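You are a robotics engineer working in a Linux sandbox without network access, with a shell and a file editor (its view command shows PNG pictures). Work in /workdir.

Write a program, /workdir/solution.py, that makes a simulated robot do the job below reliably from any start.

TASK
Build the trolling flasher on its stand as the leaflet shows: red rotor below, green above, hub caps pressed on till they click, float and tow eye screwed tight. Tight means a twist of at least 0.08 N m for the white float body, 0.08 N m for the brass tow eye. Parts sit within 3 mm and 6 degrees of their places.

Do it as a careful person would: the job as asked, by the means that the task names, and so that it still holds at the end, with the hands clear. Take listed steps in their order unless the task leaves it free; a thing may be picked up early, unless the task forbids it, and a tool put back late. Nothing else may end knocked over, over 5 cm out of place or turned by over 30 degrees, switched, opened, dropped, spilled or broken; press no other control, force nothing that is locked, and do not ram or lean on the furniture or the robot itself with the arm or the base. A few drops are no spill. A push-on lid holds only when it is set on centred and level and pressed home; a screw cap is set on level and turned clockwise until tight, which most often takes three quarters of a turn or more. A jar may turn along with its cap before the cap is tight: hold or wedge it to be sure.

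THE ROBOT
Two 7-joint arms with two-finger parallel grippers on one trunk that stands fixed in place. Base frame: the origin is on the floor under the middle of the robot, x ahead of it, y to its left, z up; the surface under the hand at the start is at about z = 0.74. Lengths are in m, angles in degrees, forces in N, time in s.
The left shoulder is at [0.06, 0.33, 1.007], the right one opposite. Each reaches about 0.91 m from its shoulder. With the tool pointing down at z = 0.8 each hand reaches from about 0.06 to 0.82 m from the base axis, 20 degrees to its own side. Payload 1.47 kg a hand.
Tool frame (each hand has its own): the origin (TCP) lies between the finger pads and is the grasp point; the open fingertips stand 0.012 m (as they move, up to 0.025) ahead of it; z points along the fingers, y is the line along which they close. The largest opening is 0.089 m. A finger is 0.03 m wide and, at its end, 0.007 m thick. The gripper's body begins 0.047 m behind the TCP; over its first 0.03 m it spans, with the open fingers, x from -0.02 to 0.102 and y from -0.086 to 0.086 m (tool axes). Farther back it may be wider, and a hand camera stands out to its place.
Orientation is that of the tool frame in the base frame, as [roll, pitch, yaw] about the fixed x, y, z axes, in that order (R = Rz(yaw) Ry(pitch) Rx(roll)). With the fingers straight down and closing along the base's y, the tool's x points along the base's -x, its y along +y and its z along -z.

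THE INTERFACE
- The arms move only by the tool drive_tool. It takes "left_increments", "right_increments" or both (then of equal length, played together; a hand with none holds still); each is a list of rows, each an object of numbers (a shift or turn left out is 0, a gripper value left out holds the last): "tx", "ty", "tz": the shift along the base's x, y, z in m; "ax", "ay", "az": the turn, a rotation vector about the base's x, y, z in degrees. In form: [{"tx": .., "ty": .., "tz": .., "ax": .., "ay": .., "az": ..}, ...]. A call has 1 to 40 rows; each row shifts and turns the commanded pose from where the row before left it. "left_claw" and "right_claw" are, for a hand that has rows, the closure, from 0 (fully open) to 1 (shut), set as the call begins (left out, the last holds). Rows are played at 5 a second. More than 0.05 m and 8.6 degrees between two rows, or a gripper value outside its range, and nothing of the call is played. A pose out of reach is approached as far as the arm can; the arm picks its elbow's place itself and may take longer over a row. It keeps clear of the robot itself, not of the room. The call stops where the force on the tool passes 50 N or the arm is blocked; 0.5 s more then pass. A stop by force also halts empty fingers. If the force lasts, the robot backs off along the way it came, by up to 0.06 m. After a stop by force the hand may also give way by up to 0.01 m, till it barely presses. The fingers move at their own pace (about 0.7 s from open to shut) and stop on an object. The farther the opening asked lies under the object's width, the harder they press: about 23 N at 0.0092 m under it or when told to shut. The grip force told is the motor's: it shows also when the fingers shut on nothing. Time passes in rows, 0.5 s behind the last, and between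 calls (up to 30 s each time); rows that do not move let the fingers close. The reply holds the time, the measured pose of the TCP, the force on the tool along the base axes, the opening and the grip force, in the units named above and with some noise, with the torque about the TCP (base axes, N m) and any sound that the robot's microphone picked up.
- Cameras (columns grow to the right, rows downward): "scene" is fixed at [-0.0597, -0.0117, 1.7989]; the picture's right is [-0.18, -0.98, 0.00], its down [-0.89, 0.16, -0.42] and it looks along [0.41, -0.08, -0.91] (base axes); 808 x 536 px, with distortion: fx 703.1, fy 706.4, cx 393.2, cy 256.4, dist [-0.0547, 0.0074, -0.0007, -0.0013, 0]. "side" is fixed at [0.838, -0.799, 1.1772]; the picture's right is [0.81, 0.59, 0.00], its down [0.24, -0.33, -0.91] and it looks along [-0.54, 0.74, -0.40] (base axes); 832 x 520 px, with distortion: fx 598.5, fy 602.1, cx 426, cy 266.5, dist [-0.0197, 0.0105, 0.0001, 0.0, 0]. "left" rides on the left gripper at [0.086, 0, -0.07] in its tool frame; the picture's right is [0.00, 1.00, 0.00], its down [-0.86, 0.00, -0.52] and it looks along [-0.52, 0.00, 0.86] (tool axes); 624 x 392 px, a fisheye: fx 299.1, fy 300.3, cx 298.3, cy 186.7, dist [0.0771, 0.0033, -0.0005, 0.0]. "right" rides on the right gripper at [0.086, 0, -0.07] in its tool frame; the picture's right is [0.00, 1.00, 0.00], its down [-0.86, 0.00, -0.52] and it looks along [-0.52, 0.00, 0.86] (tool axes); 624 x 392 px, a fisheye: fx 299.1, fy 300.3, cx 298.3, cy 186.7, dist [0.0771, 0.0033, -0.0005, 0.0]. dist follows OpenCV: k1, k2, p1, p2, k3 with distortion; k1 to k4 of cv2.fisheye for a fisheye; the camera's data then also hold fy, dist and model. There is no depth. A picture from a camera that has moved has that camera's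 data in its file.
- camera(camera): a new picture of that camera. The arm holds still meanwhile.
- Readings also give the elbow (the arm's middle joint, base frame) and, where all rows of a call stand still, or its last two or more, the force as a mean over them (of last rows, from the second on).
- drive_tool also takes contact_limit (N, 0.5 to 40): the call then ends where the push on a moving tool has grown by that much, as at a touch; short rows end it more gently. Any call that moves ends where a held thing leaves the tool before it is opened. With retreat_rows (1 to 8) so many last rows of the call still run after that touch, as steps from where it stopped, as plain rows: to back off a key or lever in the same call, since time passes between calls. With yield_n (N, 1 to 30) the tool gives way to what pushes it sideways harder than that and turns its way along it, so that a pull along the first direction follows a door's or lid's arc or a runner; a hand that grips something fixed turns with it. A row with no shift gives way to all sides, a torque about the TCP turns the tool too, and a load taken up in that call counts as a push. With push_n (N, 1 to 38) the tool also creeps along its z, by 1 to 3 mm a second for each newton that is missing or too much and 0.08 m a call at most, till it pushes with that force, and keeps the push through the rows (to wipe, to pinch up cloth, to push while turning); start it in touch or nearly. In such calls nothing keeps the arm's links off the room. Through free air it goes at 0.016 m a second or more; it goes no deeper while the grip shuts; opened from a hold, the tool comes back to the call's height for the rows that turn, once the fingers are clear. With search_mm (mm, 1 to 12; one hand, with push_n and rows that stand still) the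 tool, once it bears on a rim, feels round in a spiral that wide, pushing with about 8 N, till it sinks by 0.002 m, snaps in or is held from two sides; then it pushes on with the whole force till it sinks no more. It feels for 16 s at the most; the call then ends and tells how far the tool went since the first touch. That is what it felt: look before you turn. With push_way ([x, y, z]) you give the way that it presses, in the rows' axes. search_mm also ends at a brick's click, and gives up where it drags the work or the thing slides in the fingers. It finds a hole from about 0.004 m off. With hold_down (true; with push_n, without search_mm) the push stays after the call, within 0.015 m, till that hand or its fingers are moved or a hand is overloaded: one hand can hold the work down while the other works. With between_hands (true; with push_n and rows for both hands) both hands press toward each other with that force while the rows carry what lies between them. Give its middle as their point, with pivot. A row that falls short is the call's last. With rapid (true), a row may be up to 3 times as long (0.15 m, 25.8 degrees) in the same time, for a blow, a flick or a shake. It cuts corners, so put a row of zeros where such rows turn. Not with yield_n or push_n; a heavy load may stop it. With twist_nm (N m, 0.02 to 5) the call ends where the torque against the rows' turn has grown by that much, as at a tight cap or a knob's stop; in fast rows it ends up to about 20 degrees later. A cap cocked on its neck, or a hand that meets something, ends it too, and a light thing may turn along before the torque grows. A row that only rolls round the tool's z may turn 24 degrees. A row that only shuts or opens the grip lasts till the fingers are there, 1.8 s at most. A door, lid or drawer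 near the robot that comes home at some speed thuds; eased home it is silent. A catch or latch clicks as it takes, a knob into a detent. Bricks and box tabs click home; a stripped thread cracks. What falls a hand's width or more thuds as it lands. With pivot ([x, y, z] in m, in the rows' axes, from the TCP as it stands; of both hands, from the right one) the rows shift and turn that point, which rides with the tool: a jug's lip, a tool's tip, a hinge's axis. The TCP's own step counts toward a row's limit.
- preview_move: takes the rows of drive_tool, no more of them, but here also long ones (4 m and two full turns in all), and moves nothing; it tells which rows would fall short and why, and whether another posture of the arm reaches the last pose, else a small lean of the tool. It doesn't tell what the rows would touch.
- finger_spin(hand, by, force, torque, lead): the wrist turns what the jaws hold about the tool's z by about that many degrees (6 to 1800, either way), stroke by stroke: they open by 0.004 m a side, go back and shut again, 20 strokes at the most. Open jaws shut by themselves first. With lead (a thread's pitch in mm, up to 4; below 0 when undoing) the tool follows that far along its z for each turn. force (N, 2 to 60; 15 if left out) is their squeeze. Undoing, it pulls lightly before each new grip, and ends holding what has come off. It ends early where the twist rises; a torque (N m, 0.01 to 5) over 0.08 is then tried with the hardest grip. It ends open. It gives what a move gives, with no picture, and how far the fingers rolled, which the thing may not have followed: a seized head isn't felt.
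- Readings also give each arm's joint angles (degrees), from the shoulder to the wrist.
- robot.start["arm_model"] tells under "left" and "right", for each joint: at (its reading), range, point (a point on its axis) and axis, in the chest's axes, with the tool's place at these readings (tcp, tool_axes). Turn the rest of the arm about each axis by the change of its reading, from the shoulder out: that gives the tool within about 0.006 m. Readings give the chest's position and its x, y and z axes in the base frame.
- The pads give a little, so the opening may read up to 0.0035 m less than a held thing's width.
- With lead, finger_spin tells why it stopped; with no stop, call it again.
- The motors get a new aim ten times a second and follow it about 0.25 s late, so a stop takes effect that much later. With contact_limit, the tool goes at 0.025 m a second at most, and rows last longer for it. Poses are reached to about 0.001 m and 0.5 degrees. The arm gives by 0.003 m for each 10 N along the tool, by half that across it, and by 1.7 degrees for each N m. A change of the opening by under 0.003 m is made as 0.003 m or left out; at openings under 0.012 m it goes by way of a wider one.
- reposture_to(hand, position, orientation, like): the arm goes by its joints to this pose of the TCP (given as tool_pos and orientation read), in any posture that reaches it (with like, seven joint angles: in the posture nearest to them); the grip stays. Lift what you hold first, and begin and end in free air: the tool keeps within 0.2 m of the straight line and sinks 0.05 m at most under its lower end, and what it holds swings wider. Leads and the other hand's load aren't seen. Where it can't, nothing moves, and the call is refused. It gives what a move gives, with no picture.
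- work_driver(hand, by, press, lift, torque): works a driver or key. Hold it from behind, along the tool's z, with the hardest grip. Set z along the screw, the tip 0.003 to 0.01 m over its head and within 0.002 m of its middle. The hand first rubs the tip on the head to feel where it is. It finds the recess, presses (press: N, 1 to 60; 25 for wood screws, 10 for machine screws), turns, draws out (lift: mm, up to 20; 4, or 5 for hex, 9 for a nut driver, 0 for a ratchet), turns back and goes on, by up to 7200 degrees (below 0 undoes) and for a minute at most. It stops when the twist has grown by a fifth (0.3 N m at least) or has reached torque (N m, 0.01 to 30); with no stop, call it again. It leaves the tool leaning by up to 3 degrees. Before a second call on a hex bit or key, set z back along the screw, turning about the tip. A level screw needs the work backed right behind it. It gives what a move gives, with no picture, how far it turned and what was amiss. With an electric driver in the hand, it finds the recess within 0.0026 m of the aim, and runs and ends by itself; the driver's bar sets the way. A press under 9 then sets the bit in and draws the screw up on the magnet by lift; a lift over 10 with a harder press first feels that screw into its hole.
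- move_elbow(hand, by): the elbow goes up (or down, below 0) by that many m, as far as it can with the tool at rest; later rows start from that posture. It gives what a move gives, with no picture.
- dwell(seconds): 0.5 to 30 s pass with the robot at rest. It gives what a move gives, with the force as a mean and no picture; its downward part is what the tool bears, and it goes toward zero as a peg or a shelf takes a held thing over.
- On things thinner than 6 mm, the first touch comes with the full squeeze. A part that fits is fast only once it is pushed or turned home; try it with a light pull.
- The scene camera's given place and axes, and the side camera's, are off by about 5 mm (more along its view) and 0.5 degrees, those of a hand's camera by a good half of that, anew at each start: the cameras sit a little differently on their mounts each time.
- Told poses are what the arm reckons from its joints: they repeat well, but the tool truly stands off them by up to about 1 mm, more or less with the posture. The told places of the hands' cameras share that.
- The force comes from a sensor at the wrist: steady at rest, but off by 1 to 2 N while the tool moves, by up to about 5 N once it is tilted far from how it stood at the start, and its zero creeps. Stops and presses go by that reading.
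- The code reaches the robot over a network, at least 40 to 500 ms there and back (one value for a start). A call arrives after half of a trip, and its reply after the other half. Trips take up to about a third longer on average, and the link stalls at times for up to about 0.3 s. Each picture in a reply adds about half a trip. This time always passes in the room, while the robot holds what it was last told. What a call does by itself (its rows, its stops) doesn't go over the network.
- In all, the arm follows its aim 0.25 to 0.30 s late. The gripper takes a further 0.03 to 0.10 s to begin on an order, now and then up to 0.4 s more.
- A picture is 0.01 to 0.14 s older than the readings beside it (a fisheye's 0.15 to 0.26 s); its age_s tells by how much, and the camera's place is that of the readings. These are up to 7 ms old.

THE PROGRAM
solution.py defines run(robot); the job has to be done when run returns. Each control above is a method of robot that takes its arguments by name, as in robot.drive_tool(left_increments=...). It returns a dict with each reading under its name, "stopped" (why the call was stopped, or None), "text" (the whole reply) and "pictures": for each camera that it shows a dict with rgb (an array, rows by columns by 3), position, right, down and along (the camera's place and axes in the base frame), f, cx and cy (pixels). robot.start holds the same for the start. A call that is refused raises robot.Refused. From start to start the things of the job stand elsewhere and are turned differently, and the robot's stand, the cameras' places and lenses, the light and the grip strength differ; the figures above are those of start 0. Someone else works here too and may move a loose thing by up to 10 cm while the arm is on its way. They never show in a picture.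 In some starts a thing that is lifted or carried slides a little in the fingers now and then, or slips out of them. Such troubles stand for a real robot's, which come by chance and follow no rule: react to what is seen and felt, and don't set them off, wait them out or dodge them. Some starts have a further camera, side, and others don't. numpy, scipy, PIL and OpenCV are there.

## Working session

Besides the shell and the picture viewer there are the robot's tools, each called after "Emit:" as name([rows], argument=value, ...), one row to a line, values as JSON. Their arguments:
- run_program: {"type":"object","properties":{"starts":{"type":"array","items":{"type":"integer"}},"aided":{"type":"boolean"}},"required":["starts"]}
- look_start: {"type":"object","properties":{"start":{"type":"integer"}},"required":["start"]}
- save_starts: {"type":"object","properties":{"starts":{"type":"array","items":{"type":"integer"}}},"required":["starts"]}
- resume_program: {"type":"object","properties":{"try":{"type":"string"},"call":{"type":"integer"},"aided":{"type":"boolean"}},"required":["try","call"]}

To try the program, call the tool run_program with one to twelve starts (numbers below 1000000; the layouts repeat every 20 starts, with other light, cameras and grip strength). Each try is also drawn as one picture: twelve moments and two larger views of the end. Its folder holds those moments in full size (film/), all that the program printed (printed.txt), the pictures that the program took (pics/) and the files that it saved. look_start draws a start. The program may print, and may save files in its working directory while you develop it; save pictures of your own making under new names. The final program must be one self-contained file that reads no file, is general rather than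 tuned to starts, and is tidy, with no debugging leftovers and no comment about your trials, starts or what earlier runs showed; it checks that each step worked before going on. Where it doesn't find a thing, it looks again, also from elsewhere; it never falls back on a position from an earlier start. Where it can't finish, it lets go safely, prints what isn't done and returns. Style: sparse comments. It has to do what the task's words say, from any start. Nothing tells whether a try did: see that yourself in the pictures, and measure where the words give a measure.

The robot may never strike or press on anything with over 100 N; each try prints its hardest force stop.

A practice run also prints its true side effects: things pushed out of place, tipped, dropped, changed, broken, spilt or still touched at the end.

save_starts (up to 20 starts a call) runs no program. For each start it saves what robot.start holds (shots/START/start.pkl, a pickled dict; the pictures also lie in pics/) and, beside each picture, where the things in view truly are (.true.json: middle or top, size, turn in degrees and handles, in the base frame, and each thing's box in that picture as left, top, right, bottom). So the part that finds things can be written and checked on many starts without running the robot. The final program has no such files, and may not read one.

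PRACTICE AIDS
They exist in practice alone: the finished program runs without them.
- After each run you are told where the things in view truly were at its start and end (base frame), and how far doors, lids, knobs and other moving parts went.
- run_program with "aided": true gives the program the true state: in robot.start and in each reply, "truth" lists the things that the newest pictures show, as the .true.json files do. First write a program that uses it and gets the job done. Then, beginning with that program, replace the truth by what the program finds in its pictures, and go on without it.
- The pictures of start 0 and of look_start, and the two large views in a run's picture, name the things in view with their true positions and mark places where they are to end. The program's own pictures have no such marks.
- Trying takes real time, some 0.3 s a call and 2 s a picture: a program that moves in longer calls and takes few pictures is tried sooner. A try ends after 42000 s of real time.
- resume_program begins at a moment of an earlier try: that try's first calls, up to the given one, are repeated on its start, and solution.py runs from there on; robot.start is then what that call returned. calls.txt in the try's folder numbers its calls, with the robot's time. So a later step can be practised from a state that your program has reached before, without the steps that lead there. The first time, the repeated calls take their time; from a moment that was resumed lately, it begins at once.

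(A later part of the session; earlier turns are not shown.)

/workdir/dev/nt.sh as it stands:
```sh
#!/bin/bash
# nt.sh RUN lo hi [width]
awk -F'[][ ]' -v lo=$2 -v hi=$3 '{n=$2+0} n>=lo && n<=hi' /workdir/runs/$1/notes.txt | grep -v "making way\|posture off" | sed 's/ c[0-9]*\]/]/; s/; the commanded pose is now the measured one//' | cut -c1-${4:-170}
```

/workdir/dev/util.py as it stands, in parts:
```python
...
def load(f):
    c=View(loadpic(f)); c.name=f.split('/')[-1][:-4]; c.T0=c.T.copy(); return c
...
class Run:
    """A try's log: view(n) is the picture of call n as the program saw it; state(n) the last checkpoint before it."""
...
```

```bash
cd /workdir; cat src/k_tower.py; sed -n 1,91p src/c_parts.py; cat dev/util.py | sed -n 1,200p | grep -n "class Run" -A40
```

```text
# --------------------------------------------------------------- the tower

# The leaflet's order, with the height (mm) of each part's seat above the table.
STEPS = [('keel', 16), ('bead', 48), ('red hub', 60), *[('red vane', 72)] * 4, ('red cap', 84), ('float', 94),
         ('bead', 138), ('green hub', 150), *[('green vane', 162)] * 4, ('green cap', 174), ('bead', 184), ('eye', 196)]
KEEL_ROD = Shape([(vertices / MM, colour) for vertices, colour in KEEL.solids[1:]])


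def bodies_of(things):
    return [(thing.shape, thing.T) for thing in things]


class Tower:
    """What has been built on the stand so far."""

    def __init__(self, room):
        self.room, self.parts = room, []

    @property
    def wanted(self):
        return KINDS[STEPS[len(self.parts)][0]]

    def needs(self, kind):
        return sum(name == kind.name for name, _ in STEPS[len(self.parts):])

    def last(self, *sorts):
        return next((part for part in reversed(self.parts) if part.kind.sort in sorts), None)

    def seats(self):
        """The poses in which the next part is at home."""
        if self.wanted.sort != 'vane':
            seat = shifted(self.room.stand, Z * STEPS[len(self.parts)][1] * MM)
            step = self.wanted.spin if self.wanted.sort in ('keel', 'hub') else 15
            return np.array([seat @ pose(turn(Z * a)) for a in range(0, 360, step)])
        holes = [T @ pose(None, [HOLE_RADIUS, 0, 0.012]) for T in twins(self.last('hub').kind, self.last('hub').T)]
        return np.array([T for T in holes if all(gap(T, part.T)[0] > 0.005 for part in self.parts)])

    def top(self):
        """The height at which the next part begins to go in."""
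        if self.wanted.sort in ('keel', 'vane'):
            return self.seats()[0, 2, 3] + (0.016 if self.wanted.sort == 'keel' else 0.01)
        shaft = self.last('keel', 'float')
        return apply(shaft.T, shaft.shape.vertices)[:, 2].max()

    def entry(self):
        return self.top() - self.seats()[0, 2, 3]

    def touches(self, point):
        return any(part.shape.distance(apply(inv(part.T), point[None]))[0] < 3 * MM for part in self.parts)

    def spins(self):
        return any(part.kind.sort == 'hub' for part in self.head())

    def head(self):
        """The topmost parts that turn as one."""
        base = self.last('float') or self.last('hub') or self.last('keel')
        return self.parts[self.parts.index(base):] if base else []

    def landmark(self, F):
        """The shape, in the frame F, by which the next seat is found, and the bodies that only stand in the way."""
        head = self.head()
        if not head:
            return joined([(STAND, inv(F) @ self.room.stand)]), self.room.trays
        bodies = bodies_of(head) + [(KEEL_ROD, self.parts[0].T)] * (head[0].kind.sort == 'hub')
        rest = [part for part in self.parts[1:] if part not in head]
        return joined([(shape, inv(F) @ T) for shape, T in bodies]), bodies_of(rest) + [(STAND, self.room.stand)]

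    def move(self, D):
        for part in self.parts:
            part.T = D @ part.T
        self.room.stand = D @ self.room.stand

    def follow(self, D):
        """Takes over how a sighting found the top of the tower shifted, and its rotor spun."""
        centre = np.r_[self.room.stand[:2, 3], self.parts[-1].T[2, 3] if self.parts else TABLE]
        for part in self.head() if self.spins() else ():
            part.T = turned(part.T, turn(Z * heading(D[:3, 0])), centre)
        self.move(pose(None, (apply(D, centre) - centre) * [1, 1, 0]))


def sits(kind, T, seat):
    """Whether a part in this pose is at home on the seat."""
    if kind.sort == 'bead' and T[2, 2] < 0:
        T = twins(kind, T)[-1]
    x, y, z = apply(inv(seat), T[:3, 3])
    askew = gap(T, seat)[1] if kind.sort in ('keel', 'vane') else angle(T[:3, 2], seat[:3, 2])
    return abs(z) < 2.5 * MM and math.hypot(x, y) < 3.5 * MM and askew < 6

RED, GREEN, PINK, GOLD, ORANGE, PALE, GREY, WOOD, MAT, HOLE = range(10)
HOLE_RADIUS = 17 * MM


def bore(radius, height):
    return [(lathe((radius, height), sides=16), Z), (lathe((radius, 0), sides=16), -Z)]


def vane_shape(colour):
    x = np.array([11, 16, 23, 31, 40, 49, 58, 67, 75, 82.0])
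    w = np.array([6.8, 9.65, 12.5, 14.4, 15.3, 14.9, 13.15, 10.1, 5.6, 0.3])
    leaf = np.vstack([np.c_[x, side * w, np.full(len(x), z)] for side in (-1, 1) for z in (-0.5, 0.5)])
    leaf = leaf @ turn(X * (30 if colour == RED else -30)).T + [0, 0, 5.5]
    peg = np.vstack([box((-4, 4), (-4, 4), (-9, 0)), oblong((-3, 3), (-3, 3), -10)])
    return Shape([(box((-7.5, 11), (-6, 6), (0, 11)), colour), (peg, colour), (leaf, PALE)])


def hub_shape(colour):
    holes = [(oblong((12.9, 21.1), (-4.1, 4.1), z) @ turn(Z * 90 * k).T, side)
             for k in range(4) for z, side in ((11.7, Z), (0, -Z))]
    return Shape([(lathe((28.2, 0), (28.2, 11.7), sides=64), colour), (lathe((7.3, 11.7), (7.3, 24)), colour)],
                 holes + bore(3.2, 24), spacing=2)


def cap_shape(colour):
    return Shape([(lathe((23.5, 0), (23.5, 1.5), sides=64), colour), (lathe((8.7, 1.5), (8.7, 10.3)), colour)],
                 bore(2.6, 10.3), spacing=2)


def eye_shape():
    outline = ((6.4, 7.6), (13, 14.9), (11.7, 26.1), (7.2, 29.7))
    plate = np.array([(side * w, y, z) for w, z in outline for side in (-1, 1) for y in (-2, 2)])
    holes = [(lathe((3.6, 2), sides=16) @ turn(X * side * -90).T + [0, 0, 21.5], side * Y) for side in (-1, 1)]
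    return Shape([(lathe((7, 0), (7, 8)), GOLD), (plate, GOLD)], holes + [(lathe((2.4, 0), sides=12), -Z)])


def pins(*places):
    return [(box((x - 2, x + 2), (y - 2, y + 2), (12, 17)), WOOD) for x, y in places]


def finger_tip(opening):
    """How far (mm) the fingertips stand ahead of the tool's origin."""
    return math.sqrt(55 ** 2 - (opening / 2 - 8.98) ** 2) - 30.04


@functools.lru_cache(64)
def finger_shape(opening):
    tip, solids = finger_tip(opening), []
    for side in (-1, 1):
        a, b, c, d = side * (opening / 2 + np.array([0, 2.4, 7.2, 14]))
        for half, y, end in ((14.7, (a, b), tip - 1.2), (15, (b, c), tip)):
            solids.append((np.vstack([box((-half, half), y, (tip - 40, end - 1.5)), box((-13.3, 13.3), y, (end,))]), GREY))
        solids.append((box((-7, 7), (c, d), (tip - 40, tip - 11)), GREY))
    return Shape(solids)


@functools.lru_cache(64)
def link_shape(opening):
    """The links behind the fingers, and the gripper's housing."""
    tip, half = finger_tip(opening), opening / 2
    swung = math.atan2(half - 8.98, tip + 30.04) - math.atan2(35.5, 42)
    elbow = np.array([35, -91]) + np.array([[52, 20], [40, -2]]) @ turn(Z * -math.degrees(swung))[:2, :2].T
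    link = [(half + 3, tip - 40), (half + 16, tip - 38), (half + 34, tip - 58), (14, -76), (35, -98), *elbow]
    solids = [np.array([(x, side * y, z) for y, z in link for x in (-15, 15)]) for side in (-1, 1)]
    return Shape([(vertices, GREY) for vertices in solids + [box((-22, 32), (-53, 53), (-110, -47))]], spacing=6)


def gripper(T, opening):
    opening = max(0, round(opening * 2) / 2)
    return [(finger_shape(opening), T), (link_shape(opening), T), (WRIST, T)]


WRIST = Shape([(vertices, GREY) for vertices in (
    lathe((45, -290), (45, -100), sides=12), box((-57, -22), (-18, 18), (-122, -85)), box((69, 104), (-16, 16), (-93, -57)),
    np.vstack([box((30, 45), (-7, 7), (-132, -118)), box((78, 92), (-7, 7), (-90, -76))]))], spacing=8)
BEAD = Shape([(lathe((6, 0), (7.4, 1.5), (7.4, 10.5), (6, 12)), PINK)], bore(3.6, 12), spacing=1.2)
KEEL = Shape([(box((-18, 18), (-6, 6), (0, 32)), GOLD), (lathe((2.35, 32), (2.35, 85.8), (1.4, 87), sides=16), PALE)])
FLOAT = Shape([(lathe((8, 0), (8, 7.4)), GOLD), (lathe((8.3, 7.4), (15, 15), (15, 21)), PALE),
               (lathe((15, 21), (15, 29)), ORANGE), (lathe((15, 29), (15, 35), (7.3, 44)), PALE),
               (lathe((2.35, 44), (2.35, 109.8), (1.4, 111), sides=16), PALE)])
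EYE = eye_shape()
STAND = Shape([(box((-60, 60), (-60, 60), (0, 12)), GREY), (box((-28.1, 28.1), (-15.4, 15.4), (12, 31.7)), PALE)],
              [(oblong((-18.2, 18.2), (-6.2, 6.2), 31.7), Z)], spacing=3)
BOARD = [(box((-115, 115), (-130, 130), (0, 12)), WOOD), (box((18, 42), (-120, 120), (12, 24)), WOOD)]
TRAY = Shape(BOARD + pins((-80, 95), (-80, 45), (-25, 82)), spacing=5)
KEEL_TRAY = Shape(BOARD + pins((-80, -45), (-80, -95)) + [(box((-45, -15), (-108, -52), (12, 24)), WOOD)], spacing=5)
RACK_SEATS = [pose(None, np.array([30, y, 24]) * MM) for y in (-93, -31, 31, 93)]
KEEL_SEAT = pose(turn(Z * 90), np.array([-30, -80, 13]) * MM)
SLOT = Shape([(box((-20, 20), (-8, 8), (0, 22)), HOLE)], spacing=10)
SLOT_PLACES = {KEEL_TRAY: KEEL_SEAT, STAND: pose(None, Z * 16 * MM)}

76:class Run:
77-    """A try's log: view(n) is the picture of call n as the program saw it; state(n) the last checkpoint before it."""
78-    def __init__(s,name):
79-        s.dir='/workdir/runs/'+name; s.L=readlog(s.dir); s.states=sorted(glob.glob(s.dir+'/state_*.pkl'))
80-    def state(s,n): return load_state(([f for f in s.states if int(f[-8:-4])<=n] or s.states[:1])[-1])
81-    def reading(s,n): return next(x[2] for x in s.L[n::-1] if isinstance(x[2],dict) and 'left_tool_pos' in x[2])
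82-    def view(s,n):
83-        h=s.L[n][1]['camera']; st=s.state(n)['hands'][h]; r=s.reading(n); v=View(withrgb(s.L[n][2]['pictures'][h]),st['cast'])
84-        v.tool=v.T@inv(MOUNT); v.T=v.tool@st['mount']; v.name=f'{n} {h}'; o=OTHER[h]
85-        v.hands=gripper(v.tool,r[h+'_opening']/MM+0.8)[:2]+gripper(toolpose(r,o),r[o+'_opening']/MM+0.8); return v
86-    def cams(s,lo,hi): return [n for n in range(lo,min(hi+1,len(s.L))) if s.L[n][0]=='camera' and s.L[n][1]['camera'] in HANDS]
```

```bash
cd /workdir; export OMP_NUM_THREADS=1; cat > tmp/t1.py <<'E'
import sys; sys.path[:0]=['/workdir/dev','/workdir']
from util import *
for name in sys.argv[2:]:
    R=Run(name); last=None; print('==',name)
    for n,(nm,a,r,c) in enumerate(R.L):
        if isinstance(r,dict) and 'truth' in r:
            for t in r['truth']:
                if sys.argv[1] in t['name']:
                    k=(tuple(t['centre']),t['yaw'],t.get('tilt'))
                    if k!=last: print(n,nm,t['name'][:12],*k,t['size'] if last is None else ''); last=k
E
python tmp/t1.py float 012_start0 012_start10 | head -70; python tmp/t1.py eye 012_start0 012_start10 012_start1| head -60
```

```text
== 012_start0
== 012_start10
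== 012_start0
== 012_start10
== 012_start1
```

```bash
cd /workdir; export OMP_NUM_THREADS=1; python - <<'E'
import sys; sys.path[:0]=['/workdir/dev','/workdir']
from util import *
import collections
for s in (0,1,4,7,10,13):
    R=Run(f'012_start{s}'); C=collections.Counter()
    for n,(nm,a,r,c) in enumerate(R.L):
        if isinstance(r,dict) and 'truth' in r:
            C.update(t['name'] for t in r['truth']); C['n',len(r['truth'])]+=1
    print(s,dict(C))
E
ls shots/0/pics; python - <<'E'
import json,glob,collections
C=collections.Counter()
for f in glob.glob('/workdir/shots/*/pics/*.true.json'):
    d=json.load(open(f)); d=d if isinstance(d,list) else d.get('things',d)
    for t in d: C[t['name']]+=1
print(C)
E
```

```text
0 {'rigging stand': 926, 'yellow keel weight': 926, 'pink spacer bead': 2587, 'red rotor hub': 926, 'red leaf vane': 3704, 'green rotor hub': 926, 'green leaf vane': 3704, 'red hub cap': 926, ('n', 16): 926, 'green hub cap': 191}
1 {'rigging stand': 1097, 'yellow keel weight': 1097, 'pink spacer bead': 3291, 'red rotor hub': 1097, 'red leaf vane': 4388, 'green rotor hub': 1097, 'green leaf vane': 4388, 'red hub cap': 1097, ('n', 16): 1097}
4 {'rigging stand': 1080, 'yellow keel weight': 1080, 'pink spacer bead': 3240, 'red rotor hub': 1080, 'red leaf vane': 4320, 'green rotor hub': 1080, 'green leaf vane': 4320, 'red hub cap': 1080, ('n', 16): 1080}
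7 {'rigging stand': 1530, 'yellow keel weight': 1530, 'pink spacer bead': 4212, 'red rotor hub': 1530, 'red leaf vane': 6120, 'green rotor hub': 1530, 'green leaf vane': 6120, 'red hub cap': 1530, ('n', 16): 1530, 'green hub cap': 378}
10 {'rigging stand': 905, 'yellow keel weight': 905, 'pink spacer bead': 2715, 'red rotor hub': 905, 'red leaf vane': 3620, 'green rotor hub': 905, 'green leaf vane': 3620, 'red hub cap': 905, ('n', 16): 905}
13 {'rigging stand': 1056, 'yellow keel weight': 1056, 'pink spacer bead': 2458, 'red rotor hub': 1056, 'red leaf vane': 4224, 'green rotor hub': 1056, 'green leaf vane': 4224, 'red hub cap': 1056, ('n', 16): 1056, 'green hub cap': 710}
000_left.json
000_left.png
000_left.true.json
000_right.json
000_right.png
000_right.true.json
000_scene.json
000_scene.png
000_scene.true.json
000_side.json
000_side.png
000_side.true.json
Counter({'red leaf vane': 320, 'green leaf vane': 320, 'pink spacer bead': 240, 'rigging stand': 80, 'yellow keel weight': 80, 'red rotor hub': 80, 'green rotor hub': 80, 'red hub cap': 80})
```

```bash
cd /workdir; dev/nt.sh 012_start1 900 1012 | grep -v "slid?\|spun?\|reposture ref"; cat > tmp/t2.py <<'E'
import sys; sys.path[:0]=['/workdir/dev','/workdir']
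from util import *
R=Run(sys.argv[1]); lo,hi=int(sys.argv[2]),int(sys.argv[3]); last=None
for n,(nm,a,r,c) in enumerate(R.L):
    if lo<=n<=hi and isinstance(r,dict) and 'truth' in r:
        k=[(t['name'][:6],*[round(x*1000) for x in t['centre']],t['yaw'],t.get('tilt')) for t in r['truth'] if any(w in t['name'] for w in sys.argv[4:])]
        if k!=last: print(n,nm,r.get('time'),*[' '.join(map(str,x))+' |' for x in k]); last=k
E
python tmp/t2.py 012_start1 900 1012 stand keel
```

```text
[906 t1598] sight [ 0.31 -1.2 4.16] [-0.23 -0.24 -0.15] apart [-0.19 1.41 -0.12] 0.97 0.61
[906 t1598] grip left [-0.99 -0.57 0.39] [-0.78 0.48 1.1 ] judge 0.74 0.73 opening 4.1
[909 t1603] sight [-0.32 -0.84 3.96] [-0.25 -0.24 -0.15] apart [0.46 1.05 0.14] 0.96 0.6
[909 t1603] grip left [-0.87 -0.12 0.37] [-0.17 1.38 -0.16] judge 0.75 0.75 opening 4.1
[910 t1605] before descent [-0.13 0.1 11.71] entry 9.0 lean 1.84
[911 t1607] stopped left stopped in row 8 (left hand): the force on the tool changed by as much as was asked; the commanded pose now lies on the row's line, as far along 
[911 t1607] down [0.77 0.47 5.5 ] [-0.4 1.2 0.8]
[912 t1616] stroke 0 90.0 0.02 [-0.3 0.7 2.9] 4.1 [403.81 88.29 992.91]
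[917 t1641] stroke 1 90.0 0.02 [-0.3 0.3 2.8] 4.1 [404.11 88.69 992.11]
[922 t1663] stroke 2 90.0 0.0 [-1.4 -0.3 3.3] 4.1 [404.81 89.09 992.71]
[927 t1688] stroke 3 90.0 0.01 [-0.7 0.1 3.5] 4.1 [405.91 89.49 992.61]
[932 t1713] stroke 4 90.0 0.01 [-1.4 -0.3 3.9] 4.1 [406.01 89.69 992.71]
[937 t1740] stroke 5 90.0 0.01 [-0.8 0.1 3.5] 4.1 [407.21 90.59 992.81]
[942 t1767] stroke 6 90.0 0.03 [-1. 0. 4.2] 4.1 [407.81 91.49 992.61]
[947 t1793] stroke 7 90.0 0.01 [-0.8 0.1 2.9] 4.1 [408.71 91.69 992.91]
[951 t1810] stopped left stopped in row 24 (left hand): the torque grew by the amount asked [-0.3 0.4 1.3] [-0.11 -0.05 -0.01]
[952 t1812] tightening -18.08 0.06 [-0.4 0.3 3.4] 4.1
[953 t1814] tightening -14.08 0.08 [-0.1 0.2 3.7] 4.1
[954 t1816] tightening -10.08 0.09 [-0.6 0.3 3.6] 4.1
[955 t1818] tightening -6.08 0.11 [-0.3 0.2 3.5] 4.1
[956 t1820] tightening -2.08 0.1 [-0.8 0. 4. ] 4.1
[957 t1821] tightening 1.92 0.13 [-0.5 0.4 4.1] 4.1
[961 t1824] on tower eye [ 0.89 -0.66 2.77] [-0.46 -1.24 -0.29] 0.81 0.69
[961 t1824] SETBACK Setback the eye is not in its place
[961 t1824] ======== step 17 eye []
[966 t1830] sight [ 2.02 -2.09 5.24] [ 0.31 0.57 -12.22] apart [-0.87 1.67 0.25] 0.96 0.49
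[966 t1830] on tower eye [1.35 1.16 3.36] [-0.75 0.99 70.95] 0.88 0.65
[966 t1830] plan 0.4 left width 4.0 q 0.4 lean 0.53 set model
[968 t1835] last look [-0.75 -1.46 -0.41] 0.55 0.77 0.67
[970 t1840] at grasp [-0.33 0.1 0.64] [-0.6 0.6 0.4] gape 4.5
[971 t1841] shut 4.1 of 4.0 [-0.5 0.7 0.4] 26.1
[972 t1842] stopped left stopped in row 3 (left hand): the torque grew by the amount asked [-0.5 0.9 0.8] [-0.1 -0.07 -0.02]
[973 t1844] stopped left stopped in row 4 (left hand): the torque grew by the amount asked [-0.3 0.5 0.8] [-0.07 -0.04 -0.02]
[973 t1844] tightening 5.27 0.01 [-0.3 0.5 0.8] 4.1
[975 t1846] SETBACK Setback the eye had to be fastened again
[975 t1846] ======== step 17 eye []
[980 t1851] sight [ 1.22 -1.14 4.67] [ 0.67 0.25 -14.37] apart [-0.94 -0.83 -1.26] 0.96 0.49
[980 t1851] on tower eye [1.21 0.63 3.47] [-0.65 0.09 68.12] 0.88 0.67
[980 t1851] plan 0.4 right width 4.0 q 0.4 lean 0.82 set model
[983 t1861] last look [-0.99 -0.03 -0.1 ] 0.52 0.88 0.69
[985 t1865] at grasp [0.2 0.06 0.78] [ 0. -0.8 -0.9] gape 4.5
[986 t1866] shut 4.1 of 4.0 [ 0.1 -0.5 -0.8] 25.8
[987 t1867] stopped right stopped in row 2 (right hand): the torque grew by the amount asked [ 0. -0.6 -0.4] [ 0.07 -0.01 0.01]
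[988 t1869] stopped right stopped in row 5 (right hand): the torque grew by the amount asked [ 0.1 -0.5 0.1] [0.06 0. 0.03]
[988 t1869] tightening 3.6 0.01 [ 0.1 -0.5 0.1] 4.1
[990 t1871] SETBACK Setback the eye had to be fastened again
[990 t1871] ======== step 17 eye []
[995 t1878] sight [-0.28 -2.9 4. ] [ 0.32 0.38 -15.85] apart [ 0.28 0.92 -1.1 ] 0.95 0.47
[995 t1878] on tower eye [1.34 0.74 3.96] [-0.93 -0.03 66.31] 0.88 0.65
[995 t1878] plan 0.4 right width 4.0 q 0.4 lean 0.72 set model
[998 t1886] last look [1.03 0.99 0.1 ] 0.65 0.81 0.74
[1000 t1890] at grasp [ 0.42 -0.02 -0.5 ] [ 0.1 -0.6 -0.6] gape 4.5
[1001 t1891] shut 4.1 of 4.0 [ 0.1 -0.4 -0.6] 25.7
[1002 t1892] stopped right stopped in row 2 (right hand): the torque grew by the amount asked [-0.1 -0.3 -0.2] [ 0.07 -0.01 -0.01]
[1003 t1894] stopped right stopped in row 5 (right hand): the torque grew by the amount asked [ 0. -1. -0.3] [0.07 0. 0.04]
[1003 t1894] tightening 4.31 0.0 [ 0. -1. -0.3] 4.1
[1005 t1896] SETBACK Setback the eye had to be fastened again
[1005 t1896] ======== step 17 eye []
[1010 t1905] sight [ 0.36 -1. 3.88] [ 0.68 -0.23 -0.31] apart [0.21 0.43 1.36] 0.75 0.27
[1010 t1905] SETBACK Lost the stand is not as it was
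901 drive_tool 1591.7 riggin 407 90 756 77.0 0 | yellow 407 90 799 77.0 0 |
912 drive_tool 1615.5 riggin 407 90 756 77.0 0 | yellow 407 90 799 76.0 0 |
922 drive_tool 1663.4 riggin 407 90 756 77.0 0 | yellow 407 90 799 76.0 1 |
923 drive_tool 1664.4 riggin 407 90 756 77.0 0 | yellow 407 90 799 76.0 0 |
926 drive_tool 1683.7 riggin 407 90 756 77.0 0 | yellow 407 90 800 76.0 1 |
928 drive_tool 1689.6 riggin 407 90 756 77.0 0 | yellow 407 90 799 76.0 0 |
930 drive_tool 1696.1 riggin 407 90 756 77.0 0 | yellow 407 89 799 76.0 1 |
931 drive_tool 1708.0 riggin 407 90 756 77.0 0 | yellow 407 91 800 76.0 1 |
932 drive_tool 1712.7 riggin 407 90 756 77.0 0 | yellow 407 90 800 76.0 2 |
933 drive_tool 1714.4 riggin 407 90 756 77.0 0 | yellow 406 89 799 76.0 0 |
935 drive_tool 1720.9 riggin 407 90 756 77.0 0 | yellow 407 89 799 76.0 0 |
936 drive_tool 1735.6 riggin 407 90 756 77.0 0 | yellow 407 90 800 76.0 1 |
937 drive_tool 1740.2 riggin 407 90 756 77.0 0 | yellow 408 91 800 76.0 2 |
938 drive_tool 1741.5 riggin 407 90 756 77.0 0 | yellow 406 89 799 76.0 0 |
940 drive_tool 1748.1 riggin 407 90 756 77.0 0 | yellow 407 89 799 77.0 1 |
941 drive_tool 1761.9 riggin 407 90 756 77.0 0 | yellow 407 91 800 76.0 2 |
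942 drive_tool 1766.6 riggin 407 90 756 77.0 0 | yellow 408 91 800 76.0 3 |
943 drive_tool 1768.7 riggin 407 90 756 77.0 0 | yellow 406 90 799 77.0 0 |
945 drive_tool 1775.4 riggin 407 90 756 77.0 0 | yellow 407 89 799 77.0 1 |
946 drive_tool 1788.5 riggin 407 90 756 77.0 0 | yellow 407 91 800 76.0 2 |
947 drive_tool 1793.1 riggin 407 90 756 77.0 0 | yellow 408 91 800 76.0 3 |
948 drive_tool 1794.4 riggin 407 90 756 77.0 0 | yellow 406 90 799 77.0 0 |
950 drive_tool 1801.7 riggin 407 90 756 77.0 0 | yellow 407 89 799 77.0 1 |
951 drive_tool 1809.8 riggin 407 90 756 77.0 0 | yellow 407 91 800 77.0 1 |
952 drive_tool 1812.1 riggin 407 90 756 77.0 0 | yellow 406 90 799 76.0 2 |
955 drive_tool 1817.7 riggin 407 90 756 77.0 0 | yellow 406 90 799 76.0 1 |
956 drive_tool 1819.5 riggin 407 90 756 77.0 0 | yellow 406 90 800 76.0 1 |
958 drive_tool 1822.8 riggin 407 90 756 77.0 0 | yellow 407 90 799 76.0 0 |
971 drive_tool 1840.6 riggin 407 90 756 77.0 0 | yellow 406 90 799 77.0 0 |
972 drive_tool 1841.7 riggin 407 90 756 77.0 0 | yellow 407 89 799 78.0 0 |
973 drive_tool 1843.5 riggin 407 90 756 77.0 0 | yellow 407 90 799 76.0 0 |
987 drive_tool 1867.3 riggin 407 90 756 77.0 0 | yellow 407 90 799 78.0 0 |
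988 drive_tool 1868.9 riggin 407 90 756 77.0 0 | yellow 407 90 799 76.0 0 |
1002 drive_tool 1892.2 riggin 407 90 756 77.0 0 | yellow 406 90 799 78.0 0 |
1003 drive_tool 1893.9 riggin 407 90 756 77.0 0 | yellow 407 90 799 75.0 0 |
1004 drive_tool 1895.3 riggin 407 90 756 77.0 0 | yellow 407 90 799 76.0 0 |
```

```bash
cd /workdir; export OMP_NUM_THREADS=1; python tmp/t2.py 012_start1 1004 1100 stand "green rotor" | head; dev/nt.sh 012_start1 1010 1100 130 | grep -v "slid?\|reposture ref"; python dev/mont.py 012_start1 "no tower" 1000 1045; cat dev/mont.py
```

```text
1004 drive_tool 1895.3 riggin 407 90 756 77.0 0 | green  407 89 905 -123.0 0 |
1055 reposture_to 1959.5 riggin 415 79 759 87.0 3 | green  436 83 906 -113.0 9 |
1056 camera None riggin 417 76 758 90.0 2 | green  437 82 906 -111.0 8 |
1057 reposture_to 1961.9 riggin 416 76 756 90.0 0 | green  426 76 905 -111.0 4 |
1086 reposture_to 1997.2 riggin 416 76 756 90.0 0 | green  415 76 905 -111.0 0 |
1087 camera None riggin 416 76 756 90.0 0 | green  416 76 905 -111.0 0 |
[1010 t1905] spun? ((1734.62), (0.74), (0.27)) ((3136.25), (0.88), (0.25)) [ 0.75 -0.27 -23.43]
[1010 t1905] sight [ 0.36 -1. 3.88] [ 0.68 -0.23 -0.31] apart [0.21 0.43 1.36] 0.75 0.27
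[1010 t1905] SETBACK Lost the stand is not as it was
[1036 t1933] survey [0.41 0.09] 77.66 []
[1036 t1933] ======== step 17 eye []
[1040 t1940] spun? ((1738.24), (0.74), (0.27)) ((3480.20), (0.91), (0.27)) [ -1.23 -0.31 -21.18]
[1040 t1940] sight [ 0.85 -0.8 4.19] [ 0.68 -0.19 -0.21] apart [-0.36 0.08 0.43] 0.74 0.28
[1040 t1940] SETBACK Lost the stand is not as it was
[1065 t1969] stand refitted -117.17 -189.93 [0.41 0.08]
[1065 t1969] survey [0.41 0.08] 89.96 []
[1065 t1969] ======== step 17 eye []
[1069 t1977] spun? ((-91.01), (0.57), (0.13)) ((582.12), (0.64), (0.18)) [ -1.16 -1.16 -11.17]
[1069 t1977] sight [ 0.49 0.53 -2.48] [ -1.16 -1.16 -11.17] apart [ 2.36 -1.71 1.51] 0.64 0.18
[1069 t1977] SETBACK Lost the stand is not as it was
[1094 t2003] survey [0.41 0.08] 89.96 []
[1094 t2003] ======== step 17 eye []
[1098 t2012] spun? ((1599.69), (0.73), (0.28)) ((3451.55), (0.92), (0.29)) [ -0.37 0.11 -20.92]
[1098 t2012] sight [ 2.23 -3.18 3.92] [ 0.33 -0.2 0.21] apart [-0.31 0.02 0.9 ] 0.74 0.28
[1098 t2012] SETBACK Lost the stand is not as it was
import sys,glob,cv2,numpy as np,re
# mont.py RUN PATTERN [lo hi] [cols] -> tmp/m.jpg
run,pat=sys.argv[1:3]; lo,hi=(int(sys.argv[3]),int(sys.argv[4])) if len(sys.argv)>4 else (0,9999); W=int(sys.argv[5]) if len(sys.argv)>5 else 1440
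F=[f for f in sorted(glob.glob(f'/workdir/runs/{run}/show_*.jpg')) if re.search(pat,f.split('/')[-1]) and lo<=int(f.split('show_')[1][:4])<=hi]
rows=[[]]
for f in F:
    im=cv2.imread(f)
    if rows[-1] and sum(i.shape[1] for i in rows[-1])+im.shape[1]>W: rows.append([])
    rows[-1].append(im)
w=max(sum(i.shape[1] for i in r) for r in rows); out=[]
for r in rows:
    h=max(i.shape[0] for i in r); x=np.hstack([np.pad(i,((0,h-i.shape[0]),(0,0),(0,0))) for i in r]); out.append(np.pad(x,((0,0),(0,w-x.shape[1]),(0,0))))
cv2.imwrite('/workdir/tmp/m.jpg',np.vstack(out),[cv2.IMWRITE_JPEG_QUALITY,92]); print(len(F),np.vstack(out).shape)Traceback (most recent call last):
  File "/workdir/dev/mont.py", line 12, in <module>
    h=max(i.shape[0] for i in r); x=np.hstack([np.pad(i,((0,h-i.shape[0]),(0,0),(0,0))) for i in r]); out.append(np.pad(x,((0,0),(0,w-x.shape[1]),(0,0))))
ValueError: max() iterable argument is empty
```

```bash
cd /workdir; export OMP_NUM_THREADS=1; dev/nt.sh 012_start4 925 1083 140 | grep -v "slid?\|spun?\|reposture ref"; ls runs/012_start4 | grep show | tail -22 | tr '\n' ' '
```

```text
[927 t1790] sight [0.52 0.06 3.6 ] [ 0.17 0.53 -1.47] apart [-0.72 0.03 -0.12] 0.94 0.39
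[927 t1790] on tower bead [1.19 0.33 0.26] [-1.91 0.54 -7.27] 0.97 0.67
[927 t1790] ======== step 17 eye []
[931 t1798] examined eye flat 686.69 moved [-0.04 -0.47 0.32] tilt 102.72 102.7 0.94 0.59
[931 t1798] plan 5.31 right width 14.0 q 2.39 lean 2.3 pass model
[933 t1803] last look [-0. 0.51 0.13] 0.06 0.93 0.75
[935 t1808] at grasp [0.71 0.13 0.96] [-0.6 -0.3 -0.4] gape 2.5
[936 t1809] shut 13.9 of 14.0 [-0.5 -0.1 -0.4] 28.1
[937 t1810] ======== step 17 eye ['right']
[937 t1810] hand over 0.51 width 4.0 q 0.4 at [ 0.42 -0.31 0.81]
[945 t1824] grip right [-0.42 -0.43 -0.74] [-0.37 0.1 0.63] judge 0.91 0.63 opening 13.9
[947 t1829] at grasp [-0.42 -0.08 0.51] [0.5 0.2 0.6] gape 4.5
[948 t1830] shut 4.1 of 4.0 [ 0. -0.1 0.6] 26.1
[950 t1833] ======== step 17 eye ['left']
[956 t1842] sight [-0.99 0.51 1. ] [-0.24 -0.82 -0.53] apart [0.51 0.63 2.61] 0.95 0.49
[956 t1842] grip left [-2.07 -0.17 1.37] [-1.07 1. 0.24] judge 0.7 0.62 opening 4.1
[959 t1848] sight [-1.04 0.68 0.45] [-0.55 -1.12 -0.47] apart [0.61 0.87 3.08] 0.96 0.51
[959 t1848] grip left [-1.47 -0.05 0.27] [-0.55 2.13 0.03] judge 0.7 0.63 opening 4.1
[960 t1850] before descent [-0.97 -0.18 11.52] entry 9.0 lean 4.66
[961 t1853] stopped left stopped in row 8 (left hand): the force on the tool changed by as much as was asked; the commanded pose now lies on
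[961 t1853] down [ 0.12 -0.1 8.8 ] [-0.1 0.1 1.4]
[962 t1870] searched [ 2.36 -3.44 8.57] [-0.1 0.5 6.2]
[963 t1872] stopped left stopped in row 4 (left hand): the force on the tool changed by as much as was asked; the commanded pose now lies on
[963 t1872] down again [ 2.46 -3.32 8.64] [ 0. -0.1 1.3]
[967 t1874] sight [-0.82 0.57 0.4 ] [-0.52 -1.19 -0.46] apart [0.2 1.25 3.26] 0.96 0.5
[967 t1874] grip left [ 0.23 -0.11 0.11] [-0.23 0.06 0.7 ] judge 0.7 0.58 opening 4.1
[968 t1876] before descent [-0.77 0.8 11.61] entry 9.0 lean 4.34
[969 t1878] stopped left stopped in row 7 (left hand): the force on the tool changed by as much as was asked; the commanded pose now lies on
[969 t1878] down [-0.67 0.49 8.73] [0.3 0.2 1.1]
[970 t1896] searched [-0.52 -1.83 9.03] [0.8 1. 7. ]
[971 t1897] stopped left stopped in row 4 (left hand): the force on the tool changed by as much as was asked; the commanded pose now lies on
[971 t1897] down again [-0.42 -1.78 9.05] [0.2 0.5 1.4]
[975 t1899] sight [-0.8 0.91 0.41] [-0.58 -1.2 -0.46] apart [0.37 0.97 3.16] 0.96 0.5
[975 t1899] grip left [0.94 0. 0.1 ] [ 0.59 -2.42 -0.2 ] judge 0.7 0.62 opening 4.1
[976 t1901] before descent [-1.77 0.59 11.61] entry 9.0 lean 1.94
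[977 t1903] stopped left stopped in row 7 (left hand): the force on the tool changed by as much as was asked; the commanded pose now lies on
[977 t1903] down [-0.99 0.21 8.91] [0.1 0.1 1.4]
[978 t1921] searched [-0.05 -1.68 8.58] [0.2 0.3 7.3]
[979 t1922] stopped left stopped in row 4 (left hand): the force on the tool changed by as much as was asked; the commanded pose now lies on
[979 t1922] down again [ 0.11 -1.81 8.68] [-0.1 -0.1 1.7]
[980 t1923] SETBACK Setback the eye does not go in
[980 t1923] ======== step 17 eye ['left']
[983 t1924] sight [-0.93 0.59 0.44] [-0.4 -0.98 -0.48] apart [0.79 1.14 3.5 ] 0.95 0.51
[983 t1924] grip left [ 0.17 -0.05 -0.2 ] [ 0.21 -0.33 0.01] judge 0.68 0.64 opening 4.1
[986 t1928] sight [-0.75 0.86 0.76] [-0.58 -1.16 -0.45] apart [0.4 0.99 2.82] 0.96 0.5
[986 t1928] grip left [-0.87 0.08 -0.26] [-0.27 2.43 -0.21] judge 0.71 0.6 opening 4.1
[987 t1930] before descent [-1.41 0.71 12.02] entry 9.0 lean 4.08
[988 t1932] stopped left stopped in row 7 (left hand): the force on the tool changed by as much as was asked; the commanded pose now lies on
[988 t1932] down [-1.35 0.3 8.9 ] [-0.1 0.2 1.4]
[989 t1950] searched [-0.32 -1.3 8.61] [0.3 0.4 5.8]
[990 t1951] stopped left stopped in row 4 (left hand): the force on the tool changed by as much as was asked; the commanded pose now lies on
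[990 t1951] down again [-0.28 -1.83 8.71] [0.4 0.1 1.7]
[994 t1953] sight [-0.4 1.04 0.63] [-0.58 -1.25 -0.44] apart [0.23 1.02 2.99] 0.95 0.51
[994 t1953] grip left [ 0.15 -0.08 0.32] [-0.02 -0.75 0.26] judge 0.7 0.61 opening 4.1
[995 t1955] before descent [-0.42 0.64 11.86] entry 9.0 lean 3.64
[996 t1957] stopped left stopped in row 8 (left hand): the force on the tool changed by as much as was asked; the commanded pose now lies on
[996 t1957] down [-0.5 0.59 8.56] [ 0.1 -0.4 1.8]
[997 t1975] searched [ 0.24 -2.16 8.43] [0.3 0.3 6. ]
[998 t1976] stopped left stopped in row 4 (left hand): the force on the tool changed by as much as was asked; the commanded pose now lies on
[998 t1976] down again [ 0.37 -1.96 8.54] [0.2 0.3 1.4]
[1002 t1978] sight [-0.56 1.29 0.66] [-0.63 -1.16 -0.48] apart [0.49 0.72 3.05] 0.96 0.51
[1002 t1978] grip left [ 0.19 -0.02 -0.1 ] [-0.04 -0.63 0.04] judge 0.71 0.63 opening 4.1
[1003 t1980] before descent [-1.32 0.55 11.56] entry 9.0 lean 2.98
[1004 t1982] stopped left stopped in row 7 (left hand): the force on the tool changed by as much as was asked; the commanded pose now lies o
[1004 t1982] down [-1.19 0.43 8.75] [0.3 0.1 2. ]
[1005 t2000] searched [-0.18 -1.88 8.81] [0.4 0.3 7. ]
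[1006 t2001] stopped left stopped in row 4 (left hand): the force on the tool changed by as much as was asked; the commanded pose now lies o
[1006 t2001] down again [ 0.01 -1.81 8.82] [0. 0.2 1.1]
[1007 t2002] SETBACK Setback the eye does not go in
[1010 t2010] put down [0.43 0.25 0.75] up [0. 0. 1.] drop 1.0 [ 0.3 -0.1 -0.58]
[1012 t2012] ======== step 17 eye []
[1017 t2020] sight [-0.55 0.19 3.3 ] [ 0.54 -0.22 -0.28] apart [-0.09 -0.43 -1.6 ] 0.94 0.47
[1017 t2020] on tower eye [1.75 2.92 2.66] [ 3.11 3.12 55.49] 0.0 0.18
[1021 t2030] examined eye flat 457.48 moved [ 1.02 0.35 -0.36] tilt 0.27 0.03 0.93 0.58
[1021 t2030] plan 0.4 left width 4.0 q 0.4 lean 0.03 set model
[1023 t2033] last look [ 0.69 0.14 -0.4 ] 0.1 0.85 0.56
[1025 t2037] at grasp [ 0.25 0.05 -0.2 ] [0. 0.1 0.8] gape 4.5
[1026 t2038] shut 4.1 of 4.0 [-0.1 0.1 1.1] 26.0
[1027 t2039] ======== step 17 eye ['left']
[1028 t2042] stopped left stopped (left hand): the held thing left the tool [-0.3 -0.3 1.1] [-0.07 -0.06 0.01]
[1028 t2042] SETBACK Lost the eye slipped out of the fingers
[1055 t2069] survey [ 0.5 -0.06] 43.55 [('eye', [485, 231, 757], 103, 778), ('eye', [636, -623, 760], 33, 154)]
[1055 t2069] ======== step 17 eye []
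[1059 t2085] sight [-0.43 0.45 2.83] [ 0.29 -0.29 -0.09] apart [ 0.15 -0.96 -0.46] 0.94 0.45
[1059 t2085] on tower eye [-3.95 1.61 -4.02] [ 0.41 -1.56 33.38] 0.1 0.15
[1063 t2095] examined eye flat 697.57 moved [ 0.02 -0.86 -0.02] tilt 102.78 102.74 0.96 0.6
[1063 t2095] plan 5.56 left width 14.0 q 2.45 lean 2.26 pass model
[1065 t2100] last look [-0.36 -0.65 -0.44] 0.65 0.99 0.7
[1067 t2104] at grasp [-0.31 0.22 0.8 ] [0.4 0.3 0.9] gape 4.5
[1068 t2105] shut 13.9 of 14.0 [0.2 0.4 1.1] 28.3
[1069 t2106] ======== step 17 eye ['left']
[1069 t2106] hand over 0.51 width 4.0 q 0.4 at [0.42 0.19 0.86]
[1075 t2117] grip left [ 0.81 -0.36 -0.5 ] [-0.36 -0.28 -0.47] judge 0.74 0.74 opening 13.9
[1077 t2122] at grasp [0.13 0.03 0.46] [ 0. 0.8 -1.4] gape 4.5
[1078 t2123] shut 4.1 of 4.0 [-0.2 0.8 -1.1] 25.4
[1080 t2125] ======== step 17 eye ['right']
[1081 t2127] by way of the park right
[1081 t2127] SETBACK Setback the right hand has no free way
[1081 t2127] ======== step 17 eye ['right']
[1081 t2127] by way of the park right
[1081 t2127] SETBACK Setback the right hand has no free way
[1081 t2127] by way of the park right
[1081 t2127] by way of the park right
[1081 t2127] by way of the park right
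[1081 t2127] by way of the park right
[1081 t2127] by way of the park right
[1081 t2127] by way of the park right
[1081 t2127] SETBACK Setback there is no place to lay the eye down
[1081 t2127] by way of the park right
[1081 t2127] by way of the park right
[1081 t2127] by way of the park right
[1081 t2127] by way of the park right
[1081 t2127] by way of the park right
[1081 t2127] by way of the park right
[1081 t2127] SETBACK Setback there is no place to lay the eye down
[1081 t2127] by way of the park right
[1081 t2127] by way of the park right
[1081 t2127] by way of the park right
[1081 t2127] by way of the park right
[1081 t2127] by way of the park right
[1081 t2127] by way of the park right
[1081 t2127] SETBACK Setback there is no place to lay the eye down
[1081 t2127] by way of the park right
[1081 t2127] by way of the park right
[1081 t2127] by way of the park right
[1081 t2127] by way of the park right
[1081 t2127] by way of the park right
[1081 t2127] by way of the park right
[1081 t2127] SETBACK Setback there is no place to lay the eye down
[1081 t2127] by way of the park right
[1081 t2127] by way of the park right
[1081 t2127] by way of the park right
[1081 t2127] by way of the park right
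[1081 t2127] by way of the park right
[1081 t2127] by way of the park right
show_0910_110_aim_bead.jpg show_0913_111_aim_bead.jpg show_0922_112_placed_bead.jpg show_0927_113_placed_bead.jpg show_0931_114_examine_eye.jpg show_0933_115_last_look.jpg show_0945_116_hand_over.jpg show_0956_117_aim_eye.jpg show_0959_118_aim_eye.jpg show_0967_119_aim_eye.jpg show_0975_120_aim_eye.jpg show_0983_121_aim_eye.jpg show_0986_122_aim_eye.jpg show_0994_123_aim_eye.jpg show_1002_124_aim_eye.jpg show_1017_125_placed_eye.jpg show_1021_126_examine_eye.jpg show_1023_127_last_look.jpg show_1059_128_placed_eye.jpg show_1063_129_examine_eye.jpg show_1065_130_last_look.jpg show_1075_131_hand_over.jpg 
```

```bash
cd /workdir; export OMP_NUM_THREADS=1; python dev/mont.py 012_start4 "aim_eye|hand_over" 940 976
```

```text
5 (1080, 1440, 3)
```

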